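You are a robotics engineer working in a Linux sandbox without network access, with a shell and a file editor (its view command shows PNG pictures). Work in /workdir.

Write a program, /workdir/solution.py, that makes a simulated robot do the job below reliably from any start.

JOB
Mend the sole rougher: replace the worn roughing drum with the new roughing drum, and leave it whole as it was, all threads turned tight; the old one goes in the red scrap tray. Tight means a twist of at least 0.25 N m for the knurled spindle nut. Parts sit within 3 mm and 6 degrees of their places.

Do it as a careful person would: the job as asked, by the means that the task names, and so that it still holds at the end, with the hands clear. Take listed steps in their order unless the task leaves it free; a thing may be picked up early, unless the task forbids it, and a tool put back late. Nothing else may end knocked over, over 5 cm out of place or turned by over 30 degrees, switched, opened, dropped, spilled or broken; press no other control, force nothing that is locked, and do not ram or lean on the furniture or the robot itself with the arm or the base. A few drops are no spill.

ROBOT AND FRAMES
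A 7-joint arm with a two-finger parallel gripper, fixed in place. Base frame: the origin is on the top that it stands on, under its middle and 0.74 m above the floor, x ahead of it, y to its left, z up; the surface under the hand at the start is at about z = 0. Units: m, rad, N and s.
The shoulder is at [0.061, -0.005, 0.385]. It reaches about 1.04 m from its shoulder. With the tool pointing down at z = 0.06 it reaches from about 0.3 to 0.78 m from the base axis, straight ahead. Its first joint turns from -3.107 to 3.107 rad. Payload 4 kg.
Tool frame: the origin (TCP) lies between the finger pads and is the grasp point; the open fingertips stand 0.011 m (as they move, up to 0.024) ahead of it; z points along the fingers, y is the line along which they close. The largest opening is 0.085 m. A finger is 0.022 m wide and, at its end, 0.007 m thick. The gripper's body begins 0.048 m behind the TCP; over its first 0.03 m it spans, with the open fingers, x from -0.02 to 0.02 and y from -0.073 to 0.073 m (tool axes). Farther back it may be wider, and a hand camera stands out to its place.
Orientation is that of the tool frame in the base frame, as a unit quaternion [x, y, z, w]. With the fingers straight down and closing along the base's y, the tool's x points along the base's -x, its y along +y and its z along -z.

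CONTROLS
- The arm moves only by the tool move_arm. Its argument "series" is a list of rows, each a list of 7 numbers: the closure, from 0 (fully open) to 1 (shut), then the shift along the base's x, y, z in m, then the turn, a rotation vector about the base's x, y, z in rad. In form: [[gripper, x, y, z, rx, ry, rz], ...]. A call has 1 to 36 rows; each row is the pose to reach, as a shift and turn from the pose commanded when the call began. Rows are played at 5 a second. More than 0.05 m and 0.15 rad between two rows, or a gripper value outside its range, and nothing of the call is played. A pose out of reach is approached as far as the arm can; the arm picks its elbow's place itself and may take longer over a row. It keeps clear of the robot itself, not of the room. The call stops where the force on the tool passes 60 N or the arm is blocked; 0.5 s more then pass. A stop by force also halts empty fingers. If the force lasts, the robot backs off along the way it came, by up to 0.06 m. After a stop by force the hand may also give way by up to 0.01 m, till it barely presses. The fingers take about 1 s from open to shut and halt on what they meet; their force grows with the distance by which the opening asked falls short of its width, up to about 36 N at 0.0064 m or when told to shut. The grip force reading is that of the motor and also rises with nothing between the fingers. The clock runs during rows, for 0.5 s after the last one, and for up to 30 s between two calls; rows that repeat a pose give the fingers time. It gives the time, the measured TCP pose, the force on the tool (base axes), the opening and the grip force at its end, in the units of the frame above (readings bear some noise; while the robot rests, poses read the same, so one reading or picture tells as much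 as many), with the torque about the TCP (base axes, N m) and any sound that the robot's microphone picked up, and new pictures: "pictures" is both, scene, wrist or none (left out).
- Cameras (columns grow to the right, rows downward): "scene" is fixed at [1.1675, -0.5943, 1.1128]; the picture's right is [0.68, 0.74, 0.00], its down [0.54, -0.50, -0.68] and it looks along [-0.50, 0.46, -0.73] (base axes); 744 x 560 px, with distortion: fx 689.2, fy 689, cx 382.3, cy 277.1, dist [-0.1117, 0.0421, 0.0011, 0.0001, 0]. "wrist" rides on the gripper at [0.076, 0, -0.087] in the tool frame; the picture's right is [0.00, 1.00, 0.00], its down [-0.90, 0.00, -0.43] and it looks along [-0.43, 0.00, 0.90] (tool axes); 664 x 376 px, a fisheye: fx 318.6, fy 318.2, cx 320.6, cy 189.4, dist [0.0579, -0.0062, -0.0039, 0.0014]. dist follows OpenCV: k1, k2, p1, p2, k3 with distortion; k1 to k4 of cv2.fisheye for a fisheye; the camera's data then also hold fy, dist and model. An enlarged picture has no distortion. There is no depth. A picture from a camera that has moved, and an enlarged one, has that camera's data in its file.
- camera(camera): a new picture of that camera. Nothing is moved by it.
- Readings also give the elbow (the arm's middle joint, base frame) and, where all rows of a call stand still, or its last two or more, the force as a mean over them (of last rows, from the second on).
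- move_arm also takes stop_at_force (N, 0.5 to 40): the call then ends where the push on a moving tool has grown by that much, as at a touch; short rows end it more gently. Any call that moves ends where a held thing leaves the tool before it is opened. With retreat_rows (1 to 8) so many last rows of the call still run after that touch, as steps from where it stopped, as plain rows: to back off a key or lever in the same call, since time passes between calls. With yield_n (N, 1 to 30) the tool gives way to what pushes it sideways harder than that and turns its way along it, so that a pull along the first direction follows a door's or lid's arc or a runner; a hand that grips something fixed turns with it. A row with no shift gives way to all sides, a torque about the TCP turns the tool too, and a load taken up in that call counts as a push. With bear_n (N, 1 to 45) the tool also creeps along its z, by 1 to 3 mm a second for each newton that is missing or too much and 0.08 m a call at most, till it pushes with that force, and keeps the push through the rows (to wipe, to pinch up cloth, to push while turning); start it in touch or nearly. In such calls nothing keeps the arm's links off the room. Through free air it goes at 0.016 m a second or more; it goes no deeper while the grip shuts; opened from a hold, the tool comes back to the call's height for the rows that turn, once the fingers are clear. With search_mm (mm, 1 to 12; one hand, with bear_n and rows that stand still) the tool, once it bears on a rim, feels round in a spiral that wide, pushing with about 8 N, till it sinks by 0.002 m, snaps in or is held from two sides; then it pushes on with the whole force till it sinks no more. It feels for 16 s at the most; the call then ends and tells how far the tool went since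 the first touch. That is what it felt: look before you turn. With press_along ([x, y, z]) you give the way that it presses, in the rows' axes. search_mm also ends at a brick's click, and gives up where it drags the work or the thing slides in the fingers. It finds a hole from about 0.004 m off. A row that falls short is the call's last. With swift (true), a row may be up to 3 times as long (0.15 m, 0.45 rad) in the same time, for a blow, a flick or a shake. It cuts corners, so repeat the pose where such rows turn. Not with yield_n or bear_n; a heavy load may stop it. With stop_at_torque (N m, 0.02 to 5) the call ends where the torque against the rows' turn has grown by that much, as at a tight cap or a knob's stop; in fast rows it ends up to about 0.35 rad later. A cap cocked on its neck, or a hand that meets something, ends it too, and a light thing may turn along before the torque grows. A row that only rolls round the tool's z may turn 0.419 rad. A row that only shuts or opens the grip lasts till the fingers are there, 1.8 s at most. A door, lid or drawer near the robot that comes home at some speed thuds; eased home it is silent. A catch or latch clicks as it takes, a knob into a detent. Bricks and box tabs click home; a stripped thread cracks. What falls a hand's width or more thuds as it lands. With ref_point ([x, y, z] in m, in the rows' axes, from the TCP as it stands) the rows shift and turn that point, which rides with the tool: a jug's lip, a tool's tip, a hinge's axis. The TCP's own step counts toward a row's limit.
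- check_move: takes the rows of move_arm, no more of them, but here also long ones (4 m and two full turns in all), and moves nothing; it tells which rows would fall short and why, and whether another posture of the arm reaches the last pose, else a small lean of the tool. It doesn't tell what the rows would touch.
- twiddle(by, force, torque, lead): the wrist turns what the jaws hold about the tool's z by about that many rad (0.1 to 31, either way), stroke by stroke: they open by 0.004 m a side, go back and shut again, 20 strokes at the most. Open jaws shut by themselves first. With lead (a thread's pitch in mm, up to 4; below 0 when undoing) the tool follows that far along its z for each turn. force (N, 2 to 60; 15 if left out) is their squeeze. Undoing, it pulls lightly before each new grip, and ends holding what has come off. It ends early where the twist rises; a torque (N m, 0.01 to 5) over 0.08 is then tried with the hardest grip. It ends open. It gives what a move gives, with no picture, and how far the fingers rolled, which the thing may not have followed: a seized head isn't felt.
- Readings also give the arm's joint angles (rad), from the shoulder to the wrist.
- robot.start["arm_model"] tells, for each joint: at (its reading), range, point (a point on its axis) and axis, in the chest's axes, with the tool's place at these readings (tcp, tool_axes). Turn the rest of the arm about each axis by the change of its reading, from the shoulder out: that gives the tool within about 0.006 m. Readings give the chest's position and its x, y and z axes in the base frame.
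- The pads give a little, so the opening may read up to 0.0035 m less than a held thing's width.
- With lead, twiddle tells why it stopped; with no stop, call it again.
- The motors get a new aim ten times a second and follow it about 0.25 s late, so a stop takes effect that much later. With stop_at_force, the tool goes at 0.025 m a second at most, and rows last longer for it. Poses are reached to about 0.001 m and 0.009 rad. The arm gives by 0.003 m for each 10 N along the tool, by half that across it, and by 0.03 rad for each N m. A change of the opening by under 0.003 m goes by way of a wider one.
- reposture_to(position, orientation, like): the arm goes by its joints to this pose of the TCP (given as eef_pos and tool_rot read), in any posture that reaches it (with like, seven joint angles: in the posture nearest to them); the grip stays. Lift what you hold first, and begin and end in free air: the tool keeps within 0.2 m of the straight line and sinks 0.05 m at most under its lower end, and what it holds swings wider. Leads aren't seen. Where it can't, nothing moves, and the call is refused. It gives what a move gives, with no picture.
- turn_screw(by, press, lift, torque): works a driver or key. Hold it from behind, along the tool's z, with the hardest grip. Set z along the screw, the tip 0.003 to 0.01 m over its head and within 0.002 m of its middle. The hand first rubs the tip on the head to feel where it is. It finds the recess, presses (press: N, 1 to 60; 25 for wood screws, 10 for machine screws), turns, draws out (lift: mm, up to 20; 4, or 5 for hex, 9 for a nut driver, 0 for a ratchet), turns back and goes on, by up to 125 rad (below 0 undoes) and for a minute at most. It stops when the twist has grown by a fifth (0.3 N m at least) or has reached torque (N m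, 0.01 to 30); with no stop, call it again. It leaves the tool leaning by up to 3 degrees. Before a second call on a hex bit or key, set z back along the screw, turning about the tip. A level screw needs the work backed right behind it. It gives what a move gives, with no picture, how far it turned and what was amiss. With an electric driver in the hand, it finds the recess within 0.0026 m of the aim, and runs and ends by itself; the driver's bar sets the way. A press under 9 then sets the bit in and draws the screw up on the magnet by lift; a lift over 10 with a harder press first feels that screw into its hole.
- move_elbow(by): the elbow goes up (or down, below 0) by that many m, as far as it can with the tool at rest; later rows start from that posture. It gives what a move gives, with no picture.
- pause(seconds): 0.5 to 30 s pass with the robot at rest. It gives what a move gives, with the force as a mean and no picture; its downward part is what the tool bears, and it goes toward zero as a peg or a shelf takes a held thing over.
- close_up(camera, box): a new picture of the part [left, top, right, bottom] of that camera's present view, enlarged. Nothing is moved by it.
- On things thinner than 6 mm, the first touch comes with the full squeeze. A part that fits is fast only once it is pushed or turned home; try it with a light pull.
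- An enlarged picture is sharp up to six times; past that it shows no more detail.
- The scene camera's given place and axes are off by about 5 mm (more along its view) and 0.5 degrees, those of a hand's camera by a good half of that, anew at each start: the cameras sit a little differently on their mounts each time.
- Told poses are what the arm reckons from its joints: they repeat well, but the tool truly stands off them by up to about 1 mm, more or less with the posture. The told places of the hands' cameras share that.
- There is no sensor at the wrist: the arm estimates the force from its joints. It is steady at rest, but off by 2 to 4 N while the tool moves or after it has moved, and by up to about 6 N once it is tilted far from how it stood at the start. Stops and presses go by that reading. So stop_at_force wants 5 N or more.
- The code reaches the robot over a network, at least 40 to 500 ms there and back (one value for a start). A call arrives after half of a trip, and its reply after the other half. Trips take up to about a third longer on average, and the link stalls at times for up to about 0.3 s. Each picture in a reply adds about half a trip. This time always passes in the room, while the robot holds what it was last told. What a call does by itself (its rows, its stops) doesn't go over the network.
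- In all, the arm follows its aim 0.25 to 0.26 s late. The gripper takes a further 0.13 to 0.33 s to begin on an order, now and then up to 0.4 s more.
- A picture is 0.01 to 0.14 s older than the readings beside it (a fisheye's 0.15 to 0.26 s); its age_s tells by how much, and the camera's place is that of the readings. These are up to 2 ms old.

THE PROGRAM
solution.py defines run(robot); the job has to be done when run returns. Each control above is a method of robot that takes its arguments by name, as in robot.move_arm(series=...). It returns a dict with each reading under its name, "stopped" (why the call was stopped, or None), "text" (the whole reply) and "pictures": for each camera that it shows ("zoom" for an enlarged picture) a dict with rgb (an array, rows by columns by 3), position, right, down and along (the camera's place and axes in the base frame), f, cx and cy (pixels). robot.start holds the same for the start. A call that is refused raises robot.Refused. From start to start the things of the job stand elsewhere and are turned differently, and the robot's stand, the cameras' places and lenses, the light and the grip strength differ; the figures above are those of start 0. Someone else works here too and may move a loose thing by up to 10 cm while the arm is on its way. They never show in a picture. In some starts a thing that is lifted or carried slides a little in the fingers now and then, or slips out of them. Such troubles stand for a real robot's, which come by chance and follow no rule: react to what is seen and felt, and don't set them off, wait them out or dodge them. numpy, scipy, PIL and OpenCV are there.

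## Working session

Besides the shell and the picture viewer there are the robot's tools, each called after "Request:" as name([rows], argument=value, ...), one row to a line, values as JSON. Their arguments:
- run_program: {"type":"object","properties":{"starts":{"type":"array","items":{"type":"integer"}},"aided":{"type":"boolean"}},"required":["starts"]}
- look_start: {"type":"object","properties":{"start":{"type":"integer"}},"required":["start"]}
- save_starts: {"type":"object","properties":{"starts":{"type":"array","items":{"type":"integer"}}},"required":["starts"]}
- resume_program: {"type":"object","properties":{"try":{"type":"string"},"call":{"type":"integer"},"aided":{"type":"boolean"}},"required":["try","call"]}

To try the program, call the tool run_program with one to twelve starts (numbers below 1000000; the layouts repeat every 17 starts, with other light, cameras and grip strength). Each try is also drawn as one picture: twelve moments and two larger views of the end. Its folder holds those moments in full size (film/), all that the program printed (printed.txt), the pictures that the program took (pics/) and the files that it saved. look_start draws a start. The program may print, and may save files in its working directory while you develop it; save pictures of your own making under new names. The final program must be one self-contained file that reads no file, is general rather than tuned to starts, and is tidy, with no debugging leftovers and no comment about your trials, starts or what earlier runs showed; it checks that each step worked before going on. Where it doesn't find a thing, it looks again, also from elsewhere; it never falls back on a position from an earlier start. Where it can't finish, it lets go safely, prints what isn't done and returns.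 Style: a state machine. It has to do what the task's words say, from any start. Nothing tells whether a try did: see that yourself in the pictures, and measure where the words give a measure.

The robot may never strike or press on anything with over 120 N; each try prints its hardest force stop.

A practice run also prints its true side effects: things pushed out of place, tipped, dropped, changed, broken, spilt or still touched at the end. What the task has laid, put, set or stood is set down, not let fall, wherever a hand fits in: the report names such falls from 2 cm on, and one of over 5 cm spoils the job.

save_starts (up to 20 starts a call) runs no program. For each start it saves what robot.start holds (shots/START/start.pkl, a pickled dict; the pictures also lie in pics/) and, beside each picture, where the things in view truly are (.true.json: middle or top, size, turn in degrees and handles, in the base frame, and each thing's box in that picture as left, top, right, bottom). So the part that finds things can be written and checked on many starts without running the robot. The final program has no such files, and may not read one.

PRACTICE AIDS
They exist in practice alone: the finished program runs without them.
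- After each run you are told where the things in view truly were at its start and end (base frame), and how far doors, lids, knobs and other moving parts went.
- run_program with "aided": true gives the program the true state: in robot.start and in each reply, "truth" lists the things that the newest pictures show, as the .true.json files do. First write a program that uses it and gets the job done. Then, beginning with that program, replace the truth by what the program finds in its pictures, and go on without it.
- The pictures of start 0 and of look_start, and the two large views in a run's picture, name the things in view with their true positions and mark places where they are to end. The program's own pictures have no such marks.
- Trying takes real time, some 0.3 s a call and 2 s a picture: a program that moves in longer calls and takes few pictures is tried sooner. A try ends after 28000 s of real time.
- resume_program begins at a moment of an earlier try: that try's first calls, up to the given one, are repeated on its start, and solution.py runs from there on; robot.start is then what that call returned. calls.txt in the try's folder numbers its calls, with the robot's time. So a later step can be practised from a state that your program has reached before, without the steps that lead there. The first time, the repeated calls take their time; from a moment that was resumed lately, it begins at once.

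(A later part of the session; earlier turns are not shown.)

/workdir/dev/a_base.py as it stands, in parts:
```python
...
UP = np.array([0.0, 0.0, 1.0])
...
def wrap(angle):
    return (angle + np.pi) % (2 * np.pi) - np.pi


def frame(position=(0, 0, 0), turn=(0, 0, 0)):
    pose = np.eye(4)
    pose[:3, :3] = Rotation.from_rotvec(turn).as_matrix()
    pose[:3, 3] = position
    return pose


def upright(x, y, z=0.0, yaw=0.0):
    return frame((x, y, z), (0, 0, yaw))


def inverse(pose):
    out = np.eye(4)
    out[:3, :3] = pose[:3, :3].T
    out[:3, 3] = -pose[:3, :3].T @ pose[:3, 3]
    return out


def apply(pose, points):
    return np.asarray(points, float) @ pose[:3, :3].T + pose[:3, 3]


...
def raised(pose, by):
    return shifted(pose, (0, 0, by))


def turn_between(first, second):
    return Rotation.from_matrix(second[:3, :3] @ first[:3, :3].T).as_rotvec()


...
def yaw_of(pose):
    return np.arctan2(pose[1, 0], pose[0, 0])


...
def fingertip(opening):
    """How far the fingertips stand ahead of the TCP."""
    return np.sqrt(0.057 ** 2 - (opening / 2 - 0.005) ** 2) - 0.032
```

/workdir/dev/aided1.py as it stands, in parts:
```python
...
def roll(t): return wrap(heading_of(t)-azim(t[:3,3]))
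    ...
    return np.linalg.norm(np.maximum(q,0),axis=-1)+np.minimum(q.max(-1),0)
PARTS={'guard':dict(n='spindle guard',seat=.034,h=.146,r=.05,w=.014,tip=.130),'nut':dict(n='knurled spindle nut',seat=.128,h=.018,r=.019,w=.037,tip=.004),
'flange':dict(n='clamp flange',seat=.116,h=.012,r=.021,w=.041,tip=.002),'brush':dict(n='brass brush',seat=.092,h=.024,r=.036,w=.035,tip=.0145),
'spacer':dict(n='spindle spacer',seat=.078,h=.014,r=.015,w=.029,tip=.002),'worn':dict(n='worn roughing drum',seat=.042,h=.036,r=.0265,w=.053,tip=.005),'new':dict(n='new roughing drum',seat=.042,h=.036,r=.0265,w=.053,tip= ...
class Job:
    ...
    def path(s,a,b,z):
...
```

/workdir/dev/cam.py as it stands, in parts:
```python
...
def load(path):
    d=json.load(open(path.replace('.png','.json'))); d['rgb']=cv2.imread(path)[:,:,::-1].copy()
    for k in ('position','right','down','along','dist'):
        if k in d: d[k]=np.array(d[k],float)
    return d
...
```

View /tmp/m.png

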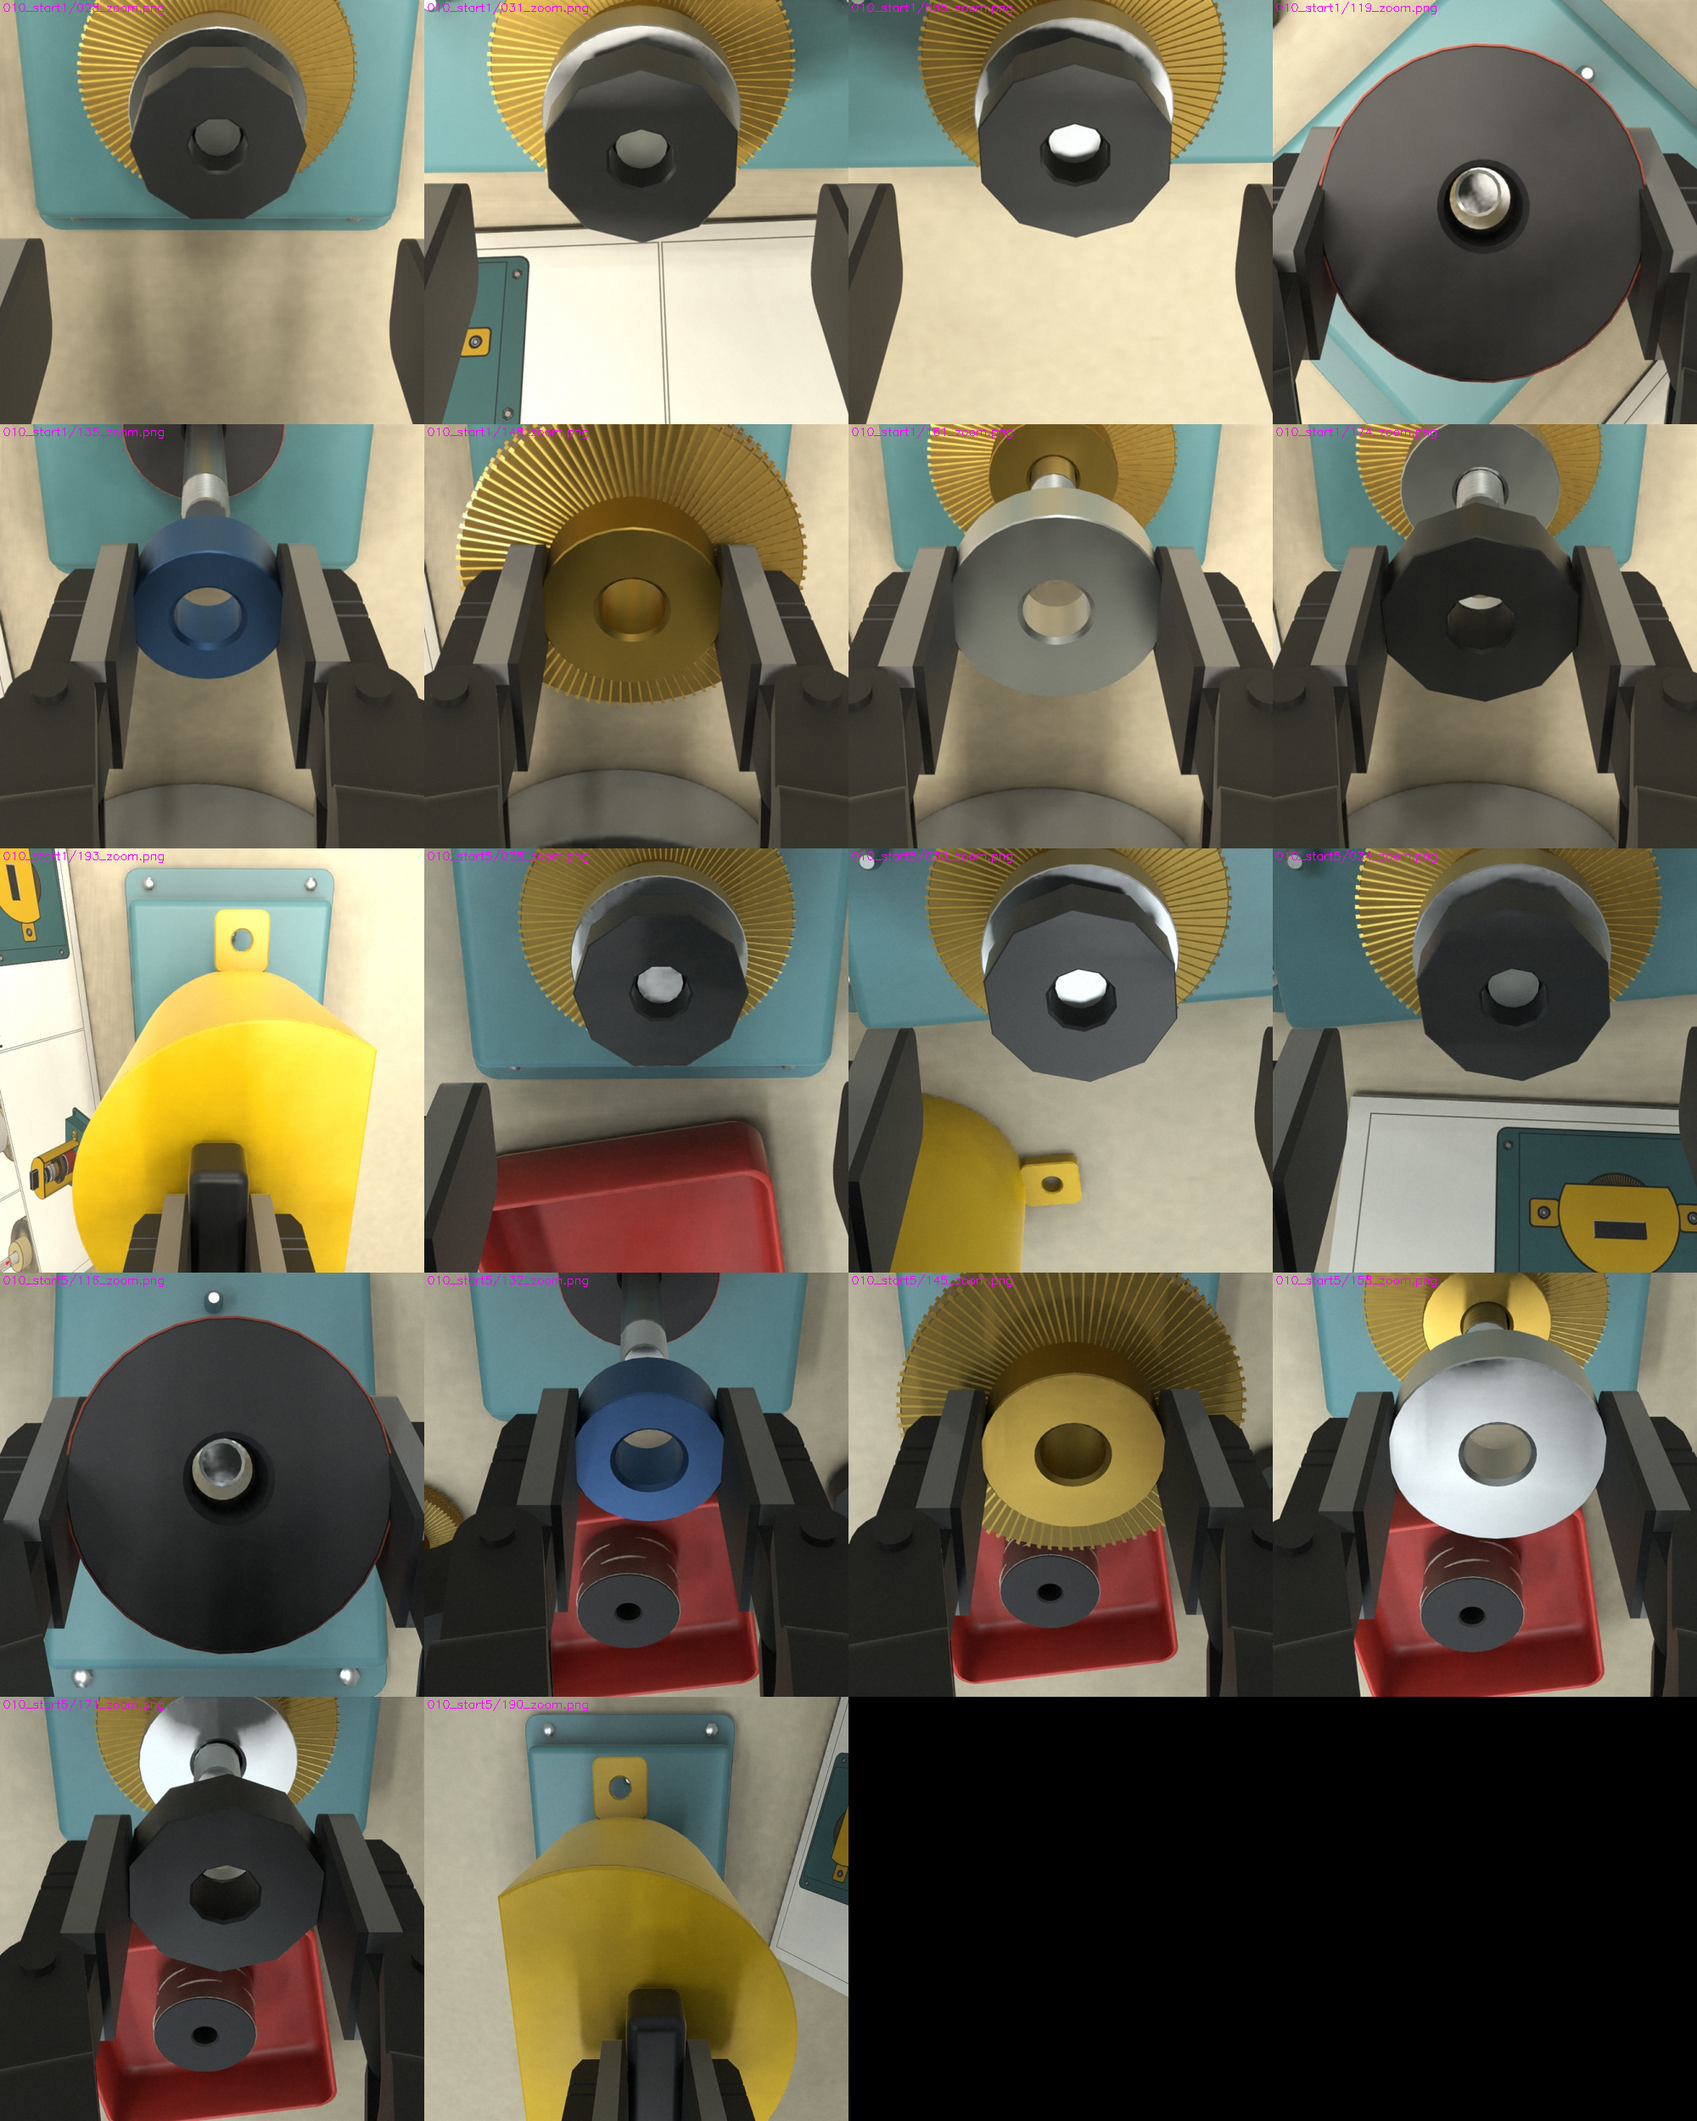

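```bash
cd /workdir && cat > dev/b_shapes.py <<'E'


# ---------------------------------------------------------------- shapes, built of convex prisms

def circle(radius, corners=32, start=0.0, end=None):
    angles = np.linspace(start, start + 2 * np.pi if end is None else end, corners, endpoint=end is not None)
    return radius * np.column_stack([np.cos(angles), np.sin(angles)])


def oblong(half_x, half_y, rounding=0.0, middle=(0, 0)):
    signs = ((1, 1), (-1, 1), (-1, -1), (1, -1))
    arcs = [circle(rounding, 5 if rounding else 1, k * np.pi / 2, (k + 1) * np.pi / 2) for k in range(4)]
    inner = np.array([half_x, half_y]) - rounding
    return np.vstack([arc + inner * sign for arc, sign in zip(arcs, signs)]) + middle


def trace(outline, height, step):
    """Evenly spaced points round an outline, with its direction and outward normal at each."""
    sides = np.roll(outline, -1, 0) - outline
    lengths = np.linalg.norm(sides, axis=1)
    starts = np.cumsum(lengths) - lengths
    count = max(12, int(lengths.sum() / step))
    run = (np.arange(count) + 0.5) * lengths.sum() / count
    side = np.searchsorted(starts, run) - 1
    along = np.column_stack([sides[side] / lengths[side, None], np.zeros(count)])
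    points = np.column_stack([outline[side], np.full(count, height)]) + along * (run - starts[side])[:, None]
    return points, along, np.cross(along, UP)


class Prism:
    """A convex solid: its planes, samples of its edges (point, direction, two normals) and coloured patches."""

    def __init__(self, outline, bottom, top, side=None, ends=None, opening=None, step=0.003, pose=np.eye(4)):
        sides = np.roll(outline, -1, 0) - outline
        walls = np.cross(np.column_stack([sides, np.zeros(len(sides))]), UP)
        walls /= np.linalg.norm(walls, axis=1, keepdims=True)
        normals = np.vstack([walls, UP, -UP]) @ pose[:3, :3].T
        offsets = np.r_[(walls[:, :2] * outline).sum(1), top, -bottom] + normals @ pose[:3, 3]
        self.normals, self.offsets = normals, offsets
        edges, creases, patches, colours = [], [], [], []
        for height, facing in ((top, UP), (bottom, -UP)):
            for ring in [outline] if opening is None else [outline, opening]:
                for point, along, out in zip(*trace(ring, height, step)):
                    edges.append((point, along, facing, out if ring is outline else facing))
                    creases.append(True)
            if ends:
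                inner = outline.mean(0) + 0.7 * (outline - outline.mean(0))
                patches += [(point, facing) for point in trace(inner, height, 4 * step)[0]]
                colours += [ends] * (len(patches) - len(colours))
        if side:
            points, _, outs = trace(outline, (bottom + top) / 2, 4 * step)
            patches += list(zip(points, outs))
            colours += [side] * len(points)
        for corner, before, after in zip(outline, np.roll(walls, 1, 0), walls):
            for height in np.arange(bottom + step, top - step / 2, step):
                edges.append((np.r_[corner, height], UP, before, after))
                creases.append(before @ after < 0.6)
        self.edges, self.patches = (np.reshape(rows, (-1, size, 3)) @ pose[:3, :3].T
                                    for rows, size in ((edges, 4), (patches, 2)))
        self.edges[:, 0] += pose[:3, 3]
        self.patches[:, 0] += pose[:3, 3]
        self.creases, self.colours = np.array(creases), np.array(colours, str)

    def distance(self, points):
        return (points @ self.normals.T - self.offsets).max(-1)

    def hides(self, eye, points):
        outside = points @ self.normals.T - self.offsets + 0.0006
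        rate = (eye - points) @ self.normals.T + 1e-12
        crossing = -outside / rate
        enter = np.where(rate < 0, crossing, 0).max(1)
        return np.maximum(enter, 0) < np.where(rate > 0, crossing, 1).min(1)


class Shape:
    def __init__(self, *prisms):
        self.prisms = prisms
        edges, creases, patches, colours = (np.concatenate([getattr(prism, name) for prism in prisms])
                                            for name in ("edges", "creases", "patches", "colours"))
        bare = self.distance(edges[:, 0]) > -0.0004
        self.edges, self.creases = edges[bare], creases[bare]
        bare = self.distance(patches[:, 0] + 0.001 * patches[:, 1]) > 0
        self.patches, self.colours = patches[bare], colours[bare]
        self.points = self.edges[:, 0]
        self.middle = (self.points.min(0) + self.points.max(0)) / 2
        self.radius = np.linalg.norm(self.points - self.middle, axis=1).max()

    def distance(self, points):
        return np.min([prism.distance(points) for prism in self.prisms], 0)

    def hides(self, eye, points):
        return np.any([prism.hides(eye, points) for prism in self.prisms], 0)

    def showing(self, eye):
        """Which edges face the eye: creases from either side, curved walls at their outline."""
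        first, second = (((eye - self.points) * self.edges[:, k]).sum(1) > 0 for k in (2, 3))
        return np.where(self.creases, first | second, first ^ second)


def ring(radius, bottom, top, side=None, ends=None, corners=32):
    return Prism(circle(radius, corners), bottom, top, side, ends, opening=circle(0.0072, 16), step=0.002)


def distance_to(bodies, points):
    """Distance of points from the nearest of some (shape, pose) bodies."""
    return np.min([shape.distance(apply(inverse(pose), points)) for shape, pose in bodies], 0)


def hidden_by(bodies, eye, points):
    hidden = np.zeros(len(points), bool)
    for shape, pose in bodies:
        hidden |= shape.hides(apply(inverse(pose), eye), apply(inverse(pose), points))
    return hidden


BASE = Shape(Prism(oblong(0.102, 0.070, 0.010), 0, 0.004, step=0.006),
             Prism(oblong(0.081, 0.066, 0.008), 0.002, 0.034, "teal", "teal", step=0.006))
GUARD = Shape(Prism(circle(0.048, 24, -0.536, np.pi + 0.536), 0, 0.128, "yellow", "yellow", step=0.004),
              Prism(oblong(0.020, 0.007, 0.002, (0, 0.011)), 0.127, 0.146),
              *(Prism(oblong(0.0145, 0.012, 0.003, (x, 0)), 0, 0.005, opening=circle(0.005, 12) + (x, 0))
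                for x in (-0.0615, 0.0615)))
NUT = Shape(ring(0.019, 0.004, 0.018, "dark", "dark", corners=10), ring(0.011, 0, 0.005))
FLANGE = Shape(ring(0.021, 0, 0.012, "grey", "grey"))
BRUSH = Shape(ring(0.036, 0, 0.012, "yellow", "yellow"), ring(0.018, 0.011, 0.024))
SPACER = Shape(ring(0.015, 0, 0.014, "blue", "blue"))
WORN_DRUM = Shape(ring(0.0265, 0, 0.036, None, "dark"))
NEW_DRUM = Shape(ring(0.0265, 0, 0.036, "red", "dark"))
TRAY = Shape(Prism(oblong(0.065, 0.065, 0.012), 0, 0.040, "red", "red", oblong(0.062, 0.062, 0.010), 0.005))
LEAFLET = Shape(Prism(oblong(0.21, 0.0015, middle=(0, 0.0015)), 0, 0.297, "grey", step=0.012,
                      pose=frame((0, -0.0965, 0), (-0.47, 0, 0))))
E
cat > dev/c_sight.py <<'E'


# ---------------------------------------------------------------- seeing

def sample(image, pixels):
    flat = pixels.reshape(-1, 2).astype(np.float32)
    padded = np.resize(flat, (len(flat) // 1024 + 1, 1024, 2))
    values = cv2.remap(image, padded, None, cv2.INTER_LINEAR)
    return values.reshape(-1, *image.shape[2:])[:len(flat)].reshape(pixels.shape[:-1] + image.shape[2:])


class View:
    """One picture with its camera; a picture from the wrist also knows where the fingers hide things."""

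    def __init__(self, picture, tool=None, opening=None):
        self.picture = picture
        self.told = frame(picture["position"])
        self.told[:3, :3] = Rotation.from_matrix(np.column_stack([picture[k] for k in ("right", "down", "along")])).as_matrix()
        self.pose = self.told
        self.image = cv2.GaussianBlur(np.asarray(picture["rgb"], np.float32), (0, 0), 0.6)
        self.slopes = [cv2.Scharr(self.image, -1, *axis) / 32 for axis in ((1, 0), (0, 1))]
        self.open = np.zeros(self.image.shape[:2], np.float32)
        self.open[3:-3, 3:-3] = 1
        if tool is not None:
            self.mask_fingers(tool, opening)

    def mask_fingers(self, tool, opening):
        half, tip = opening / 2, fingertip(opening)
        for sign in (-1, 1):
            for box in (((-0.013, 0.013), (half - 0.002, half + 0.010), (tip - 0.040, tip + 0.002)),
                        ((-0.016, 0.016), (half + 0.003, half + 0.018), (tip - 0.050, tip - 0.014)),
                        ((-0.022, 0.022), (half / 2 - 0.005, half / 2 + 0.055), (-0.060, tip - 0.040))):
                corners = np.array(list(itertools.product(*box))) * (1, sign, 1)
                hull = cv2.convexHull(self.project(apply(tool, corners)).astype(np.int32))
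                cv2.fillConvexPoly(self.open, hull, 0)

    def project(self, points, pose=None):
        pose = self.pose if pose is None else pose
        local = (points - pose[:3, 3]) @ pose[:3, :3]
        depth = np.maximum(local[..., 2], 1e-4)
        x, y = local[..., 0] / depth, local[..., 1] / depth
        square, k = x * x + y * y, self.picture["dist"]
        if self.picture["model"] == "fisheye":
            radius = np.sqrt(square) + 1e-9
            angle = np.arctan(radius)
            square = angle * angle
            scale = angle * (1 + square * (k[0] + square * (k[1] + square * (k[2] + square * k[3])))) / radius
            x, y = x * scale, y * scale
        else:
            square = np.minimum(square, 1.0)
            scale = 1 + square * (k[0] + square * (k[1] + square * k[4]))
            x, y = (x * scale + 2 * k[2] * x * y + k[3] * (square + 2 * x * x),
                    y * scale + 2 * k[3] * x * y + k[2] * (square + 2 * y * y))
        return np.stack([self.picture["f"] * x + self.picture["cx"], self.picture["fy"] * y + self.picture["cy"]], -1)

    def edge_matches(self, shape, pose, others, reach):
        """For the shape's visible edge samples: sample, pixel normal, nearest picture edge and its strength."""
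        eye = apply(inverse(pose), self.pose[:3, 3])
        edges = shape.edges[shape.showing(eye)]
        world = apply(pose, edges[:, 0])
        pixels = self.project(world)
        along = (self.project(world + 1e-4 * edges[:, 1] @ pose[:3, :3].T) - pixels)
        length = np.linalg.norm(along, axis=1)
        seen = (sample(self.open, pixels) > 0.99) & (length > 0.25 * np.median(length))
        seen &= ~hidden_by([(shape, pose), *others], self.pose[:3, 3], world)
        pixels, along = pixels[seen], along[seen] / length[seen, None]
        normals = along[:, ::-1] * (1, -1)
        steps = np.arange(-reach - 0.5, reach + 0.75, 0.5)
        probes = pixels[:, None] + steps[:, None] * normals[:, None]
        slopes = np.stack([sample(slope, probes) for slope in self.slopes], -1)
        across, askew = ((np.einsum("nsck,nk->nsc", slopes, way) ** 2).sum(-1) for way in (normals, along))
        strength = np.sqrt(np.maximum(across - 2 * askew, 0)) * (sample(self.open, probes) > 0.99)
        before, middle, after = strength[:, :-2], strength[:, 1:-1], strength[:, 2:]
        merit = (middle >= before) * (middle > after) * middle / (middle + 8)
        best = np.argmax(merit * np.exp(-(steps[1:-1] / reach) ** 2), 1)
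        before, middle, after, merit = (row[np.arange(len(best)), best] for row in (before, middle, after, merit))
        offsets = steps[1:-1][best] + 0.25 * (before - after) / np.minimum(before - 2 * middle + after, -1e-6) * (merit > 0)
        return edges[seen, 0], normals, pixels + offsets[:, None] * normals, merit


def nudged(pose, shape, change):
    return pose @ frame(shape.middle + change[:3], change[3:6]) @ frame(-shape.middle)


def fit(shape, pose, views, spread, others=(), mount_spread=None, reaches=(6, 4, 3, 2, 2)):
    """Pulls a shape's edges onto those in the views. Spread is the doubt about the pose along and about the
    shape's own axes. Gives the pose, the share of the edges that were met and the change of the camera's mount."""
    spread = np.r_[spread, np.zeros(6) if mount_spread is None else mount_spread]
    free, change, support = np.flatnonzero(spread), np.zeros(12), 0.0
    for reach in reaches:
        moved = nudged(pose @ np.eye(4), shape, change)
        matches = []
        for view in views:
            camera, view.pose = view.pose, view.pose @ frame(change[6:9], change[9:])
            matches.append(view.edge_matches(shape, moved, others, reach))
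            view.pose = camera
        merit = np.concatenate([match[3] for match in matches])
        if len(merit) < 12:
            return pose, 0.0, np.eye(4)

        def misses(change):
            moved, mount = nudged(pose, shape, change), frame(change[6:9], change[9:])
            return np.concatenate([((view.project(apply(moved, points), view.pose @ mount) - found) * normals).sum(1)
                                   for view, (points, normals, found, _) in zip(views, matches)])

        miss = misses(change)
        slope = np.column_stack([(misses(change + 1e-6 * np.eye(12)[k]) - miss) / 1e-6 for k in free])
        step = np.zeros(len(free))
        for _ in range(6):
            weight = merit / (1 + ((miss + slope @ step) / (0.3 * reach)) ** 2) ** 2
            step = -np.linalg.solve((slope.T * weight) @ slope + np.diag(spread[free] ** -2.0),
                                    (slope.T * weight) @ miss + change[free] / spread[free] ** 2)
        change[free] += step
        support = np.mean(np.minimum(2.5 * merit, 1) * np.exp(-(miss + slope @ step) ** 2))
    return nudged(pose, shape, change), support, frame(change[6:9], change[9:])
E
sed -i '1s/^/import itertools\n\n/' dev/a_base.py
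cat > dev/data.py <<'E'
import json,glob,os,pickle,time
src=''.join(open(f'/workdir/dev/{n}.py').read() for n in ('a_base','b_shapes','c_sight'))
exec(compile(src,'core','exec'))
np.set_printoptions(precision=2,suppress=True,linewidth=200)
NAMES={'guard':'spindle guard','nut':'knurled spindle nut','flange':'clamp flange','brush':'brass brush','spacer':'spindle spacer','worn':'worn roughing drum','new':'new roughing drum'}
SH={'guard':GUARD,'nut':NUT,'flange':FLANGE,'brush':BRUSH,'spacer':SPACER,'worn':WORN_DRUM,'new':NEW_DRUM}
def loadpic(path):
    d=json.load(open(path.replace('.png','.json'))); d['rgb']=cv2.imread(path)[:,:,::-1].copy()
    if 'model' not in d or d['model'] is None: d['model']='radial'; d['dist']=[0]*5; d['fy']=d['f']
    return d
def entries(run):
    L=json.load(open(run+'/log.json')); files=sorted(glob.glob(run+'/pics/*.png')); out=[]; i=0
    for l in L:
        for c in l['cams']:
            f=files[i]; i+=1
            out.append(dict(l,cam=f.split('_')[-1][:-4],file=f))
    return out
def view(e):
    p=loadpic(e['file'])
    return View(p) if e['cam']=='scene' else View(p,np.array(e['tool']),e['w'])
def truth(e,k):
    for t in e['truth'] or []:
        if t['name']==NAMES[k]:
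            p=upright(*t['centre'][:2],t['centre'][2]-t['size'][2]/2,np.radians(t['yaw']))
            return p@frame((0,-0.013,0)) if k=='guard' else p
def machine(es):
    g=truth(es[0],'guard'); w=truth(es[0],'worn'); return upright(*w[:2,3],0,yaw_of(g))
def draw(v,bodies,scale=2,mask=True):
    im=cv2.resize(np.ascontiguousarray(v.picture['rgb'][:,:,::-1]),None,fx=scale,fy=scale,interpolation=cv2.INTER_CUBIC)
    if mask:
        for c in cv2.findContours((v.open<.5).astype(np.uint8),cv2.RETR_LIST,cv2.CHAIN_APPROX_NONE)[0]: cv2.polylines(im,[c*scale],True,(255,255,0),1)
    for s,p in bodies:
        P=apply(p,s.points[s.showing(apply(inverse(p),v.pose[:3,3]))]); P=P[~hidden_by(bodies,v.pose[:3,3],P)]
        for u in v.project(P):
            if np.abs(u).max()<5000: cv2.circle(im,tuple(np.round(((u+.5)*scale-.5)*8).astype(int)),8,(255,0,255),-1,cv2.LINE_AA,3)
    return im
def sheet(ims,cols,path):
    h=max(i.shape[0] for i in ims); w=max(i.shape[1] for i in ims); o=np.zeros((h*((len(ims)-1)//cols+1),w*cols,3),np.uint8)
    for k,i in enumerate(ims): o[k//cols*h:k//cols*h+i.shape[0],k%cols*w:k%cols*w+i.shape[1]]=i
    cv2.imwrite(path,o)
RUNS=[r for r in sorted(glob.glob('/workdir/runs/009_*')+glob.glob('/workdir/runs/010_*'))]
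E
cat > /tmp/t1.py <<'E'
exec(open('/workdir/dev/data.py').read())
M=Shape(*BASE.prisms,*[Prism(oblong(.001,.001),0,.001)][:0])
ims=[]
for run in RUNS:
    es=entries(run); m=machine(es); vs=[view(e) for e in es if e['tag']=='survey']
    g=raised(m,.034); t=time.time()
    p,s,mt=fit(BASE,m,vs,[.005,.005,.002,0,0,.05],[(GUARD,g)],[.003]*3+[.006]*3,(10,8,6,4,3,2,2))
    for v in vs: v.pose=v.told@mt
    q,s2,_=fit(GUARD,raised(p,.034),vs,[.005,.005,.005,0,0,.05],[(BASE,p)])
    print(run[-11:],round(time.time()-t,2),(inverse(m)@p)[:3,3]*1e3,np.degrees(wrap(yaw_of(p)-yaw_of(m))).round(2),s.round(2),mt[:3,3]*1e3,np.degrees(turn_between(np.eye(4),mt)),'guard',(inverse(p)@q)[:3,3]*1e3,s2.round(2),[round(fit(BASE,p,[v],[1e-6]*6,[(GUARD,g)],reaches=(2,))[1],2) for v in vs])
    if run.endswith('start1'): ims=[draw(v,[(BASE,p),(GUARD,q)],3)[:750,500:1450] for v in vs[:4]]
sheet(ims,2,'/tmp/m.png')
E
python3 /tmp/t1.py
```

```text
/009_start0 0.1 [ 0.89 -2.46  3.73] -0.11 0.66 [ 2.98 -0.73  8.92] [0.   0.21 0.04] guard [-0.86  2.38 30.41] 0.33 [np.float64(0.74), np.float64(0.52), np.float64(0.68), np.float64(0.71), np.float64(0.68)]
/009_start3 0.11 [-0.1  -1.4   3.84] -0.03 0.48 [-0.69 -3.67  7.89] [-0.15  0.13  0.08] guard [-0.06 -0.32 33.  ] 0.22 [np.float64(0.22), np.float64(0.52), np.float64(0.56), np.float64(0.57), np.float64(0.51)]
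/009_start8 0.1 [-0.98  3.29  2.66] -0.13 0.58 [-1.36 -2.01  5.68] [-0.24  0.1   0.07] guard [ 0.45  0.65 32.45] 0.33 [np.float64(0.33), np.float64(0.56), np.float64(0.82), np.float64(0.58), np.float64(0.56)]
/010_start1 0.1 [0.53 2.07 3.18] -0.32 0.58 [-1.29 -3.78  6.06] [-0.2   0.15  0.1 ] guard [ 1.28 -0.4  26.89] 0.25 [np.float64(0.54), np.float64(0.55), np.float64(0.63), np.float64(0.62), np.float64(0.56)]
010_start11 0.1 [0.35 2.26 2.54] -0.05 0.54 [-1.09  0.01  6.29] [ 0.1  -0.12 -0.04] guard [-0.11 -2.11 31.07] 0.32 [np.float64(0.47), np.float64(0.6), np.float64(0.51), np.float64(0.59), np.float64(0.53)]
010_start12 0.11 [-0.53 -2.17  3.3 ] -0.27 0.54 [-1.56 -0.81  7.88] [-0.19 -0.01  0.02] guard [-1.77  1.61 31.59] 0.37 [np.float64(0.58), np.float64(0.55), np.float64(0.52), np.float64(0.55), np.float64(0.52)]
010_start15 0.11 [0.27 2.8  4.55] -0.07 0.54 [ 3.56 -1.77 10.54] [-0.45 -0.16 -0.15] guard [-0.22 -1.01 33.75] 0.33 [np.float64(0.52), np.float64(0.42), np.float64(0.59), np.float64(0.62), np.float64(0.57)]
/010_start2 0.17 [-0.31  2.91  2.8 ] -0.05 0.54 [-1.82  1.91  7.86] [0.15 0.1  0.09] guard [ 0.32 -1.5  29.04] 0.29 [np.float64(0.47), np.float64(0.57), np.float64(0.54), np.float64(0.57), np.float64(0.53)]
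/010_start4 0.26 [ 0.5  -0.63  3.8 ] -0.7 0.47 [-1.99 -5.57  6.9 ] [-0.24  0.34  0.2 ] guard [-0.59  0.26 33.  ] 0.19 [np.float64(0.23), np.float64(0.49), np.float64(0.58), np.float64(0.52), np.float64(0.5)]
/010_start5 0.11 [-0.26  2.44  2.76] 0.12 0.54 [-2.68  0.01  6.95] [ 0.16 -0.15 -0.02] guard [-0.8  -1.4  27.61] 0.28 [np.float64(0.48), np.float64(0.58), np.float64(0.62), np.float64(0.52), np.float64(0.52)]
/010_start9 0.11 [-0.21  1.67  1.9 ] 0.18 0.57 [-3.23 -0.85  4.31] [-0.1  -0.13 -0.01] guard [-0.41  0.26 32.56] 0.39 [np.float64(0.63), np.float64(0.56), np.float64(0.77), np.float64(0.57), np.float64(0.37)]
```

View /tmp/m.png

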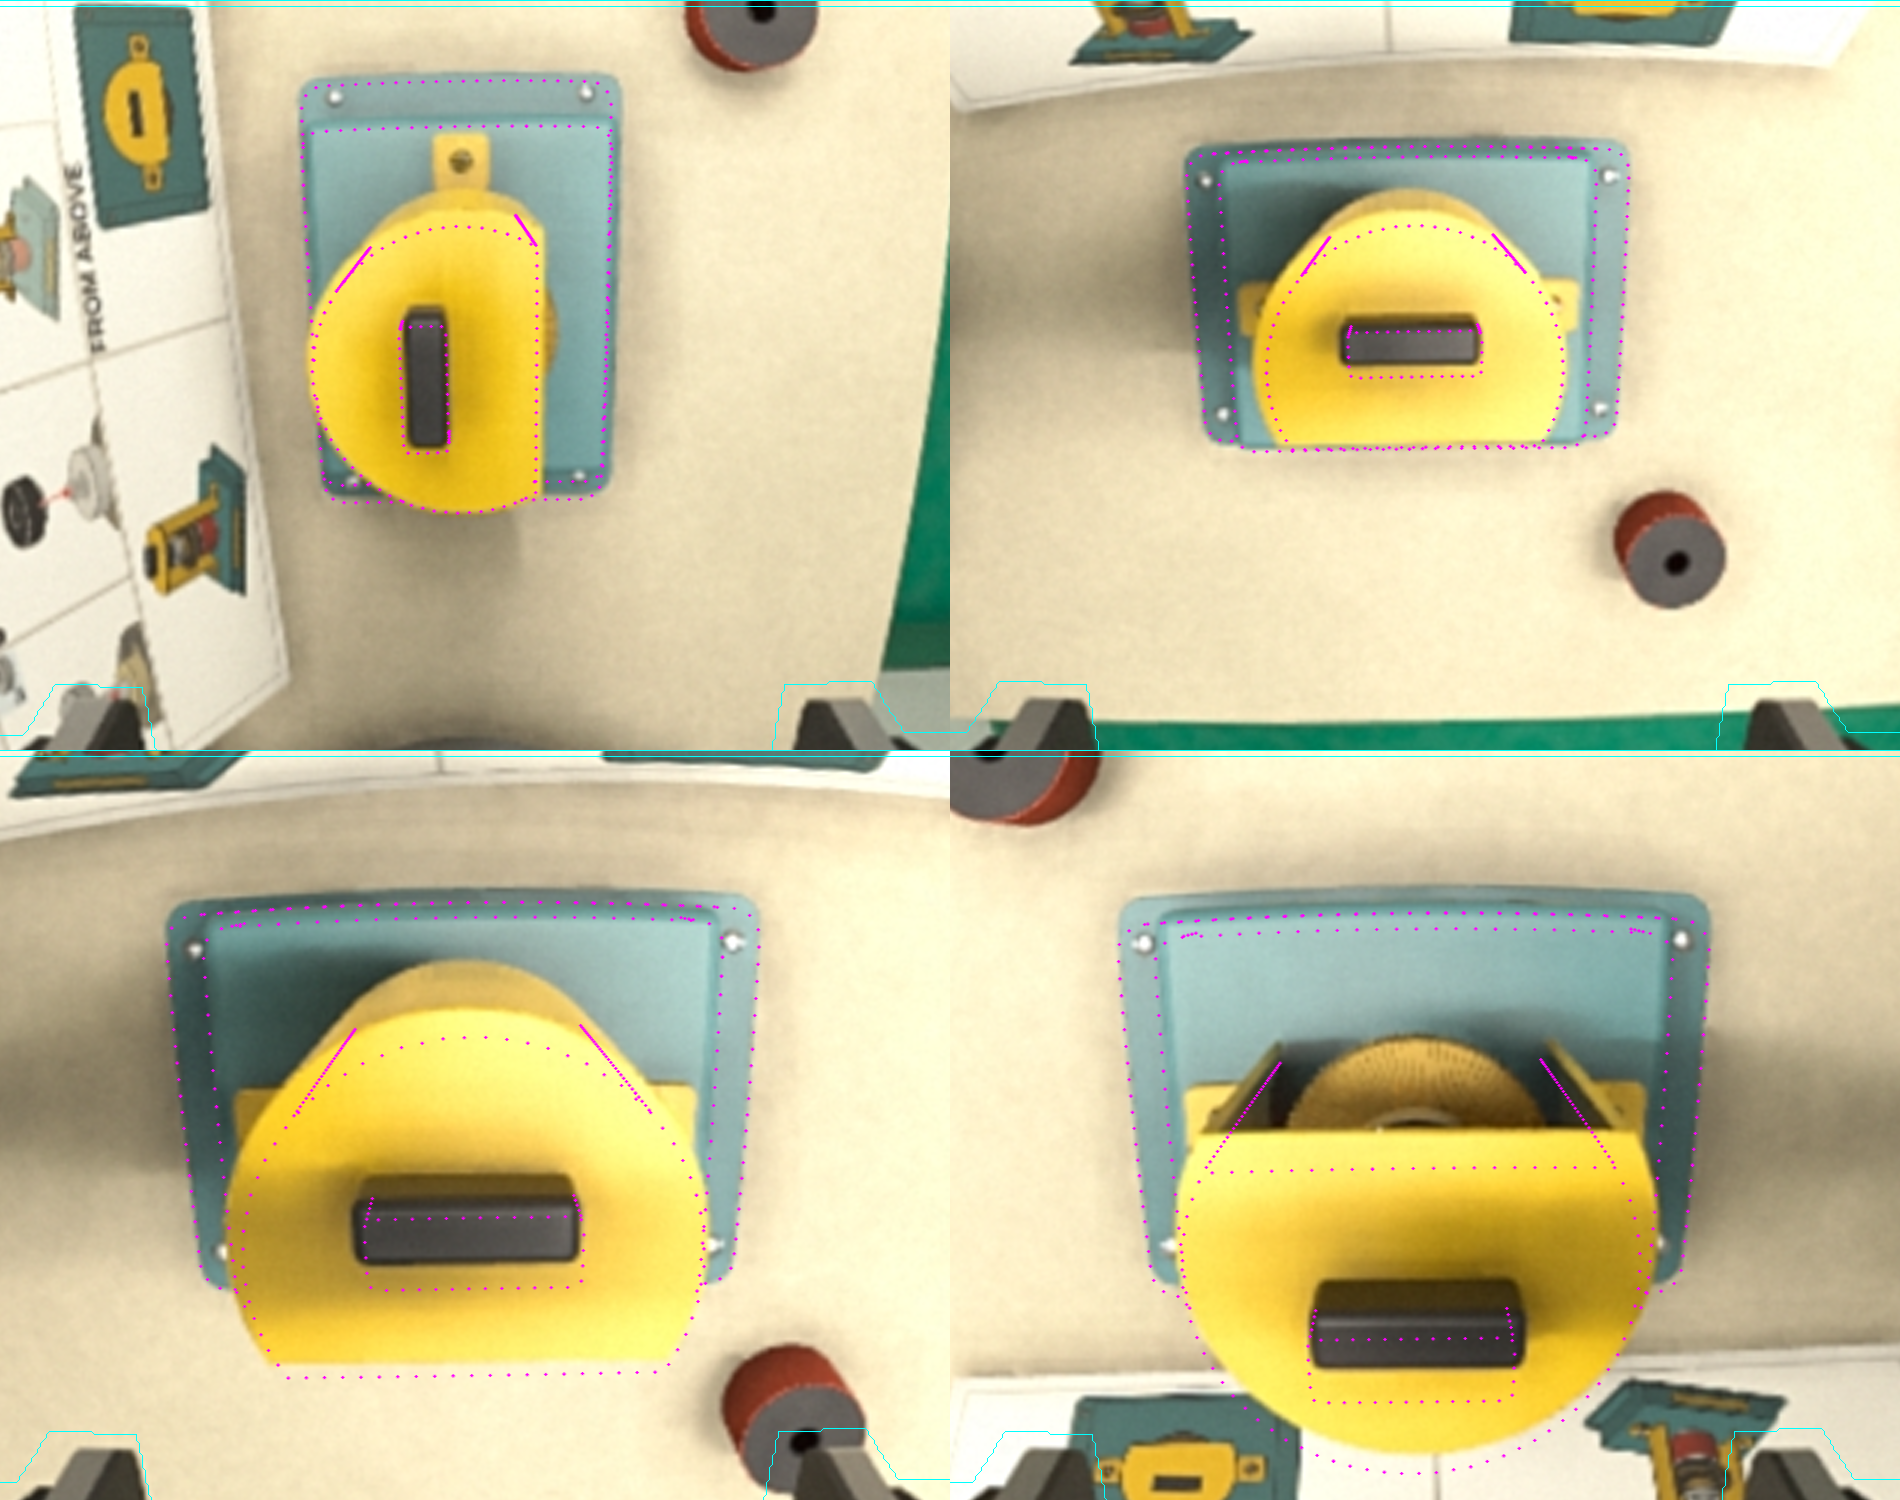

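```bash
cd /workdir && cat >> dev/data.py <<'E'
def ortho(v,pose,z,hx,hy,res,grid=.01):
    a=np.arange(-hx,hx,res); b=np.arange(hy,-hy,-res); A,B=np.meshgrid(a,b)
    im=sample(np.ascontiguousarray(v.picture['rgb'][:,:,::-1]),v.project(apply(pose,np.stack([A,B,A*0+z],-1)))).copy()
    for x in np.arange(-int(hx/grid),int(hx/grid)+1)*grid:
        for y in np.arange(-int(hy/grid),int(hy/grid)+1)*grid:
            cv2.circle(im,(int(round((x+hx)/res)),int(round((hy-y)/res))),2 if abs(x/.05-round(x/.05))<1e-6 and abs(y/.05-round(y/.05))<1e-6 else 1,(255,0,255),-1)
    return im
E
cat > /tmp/t2.py <<'E'
exec(open('/workdir/dev/data.py').read())
es=entries('/workdir/runs/010_start1'); m=machine(es)
vs=[view(e) for e in es if e['tag']=='nut' and e['cam']=='wrist']; sv=[view(e) for e in es if e['tag']=='survey']
ims=[ortho(v,m,z,.12,.09,.00025) for z in (.004,.034) for v in vs]+[ortho(v,m,.162,.12,.09,.00025) for v in sv[2:4]]
sheet(ims,2,'/tmp/m.png')
E
python3 /tmp/t2.py
```

```text
(no output)
```

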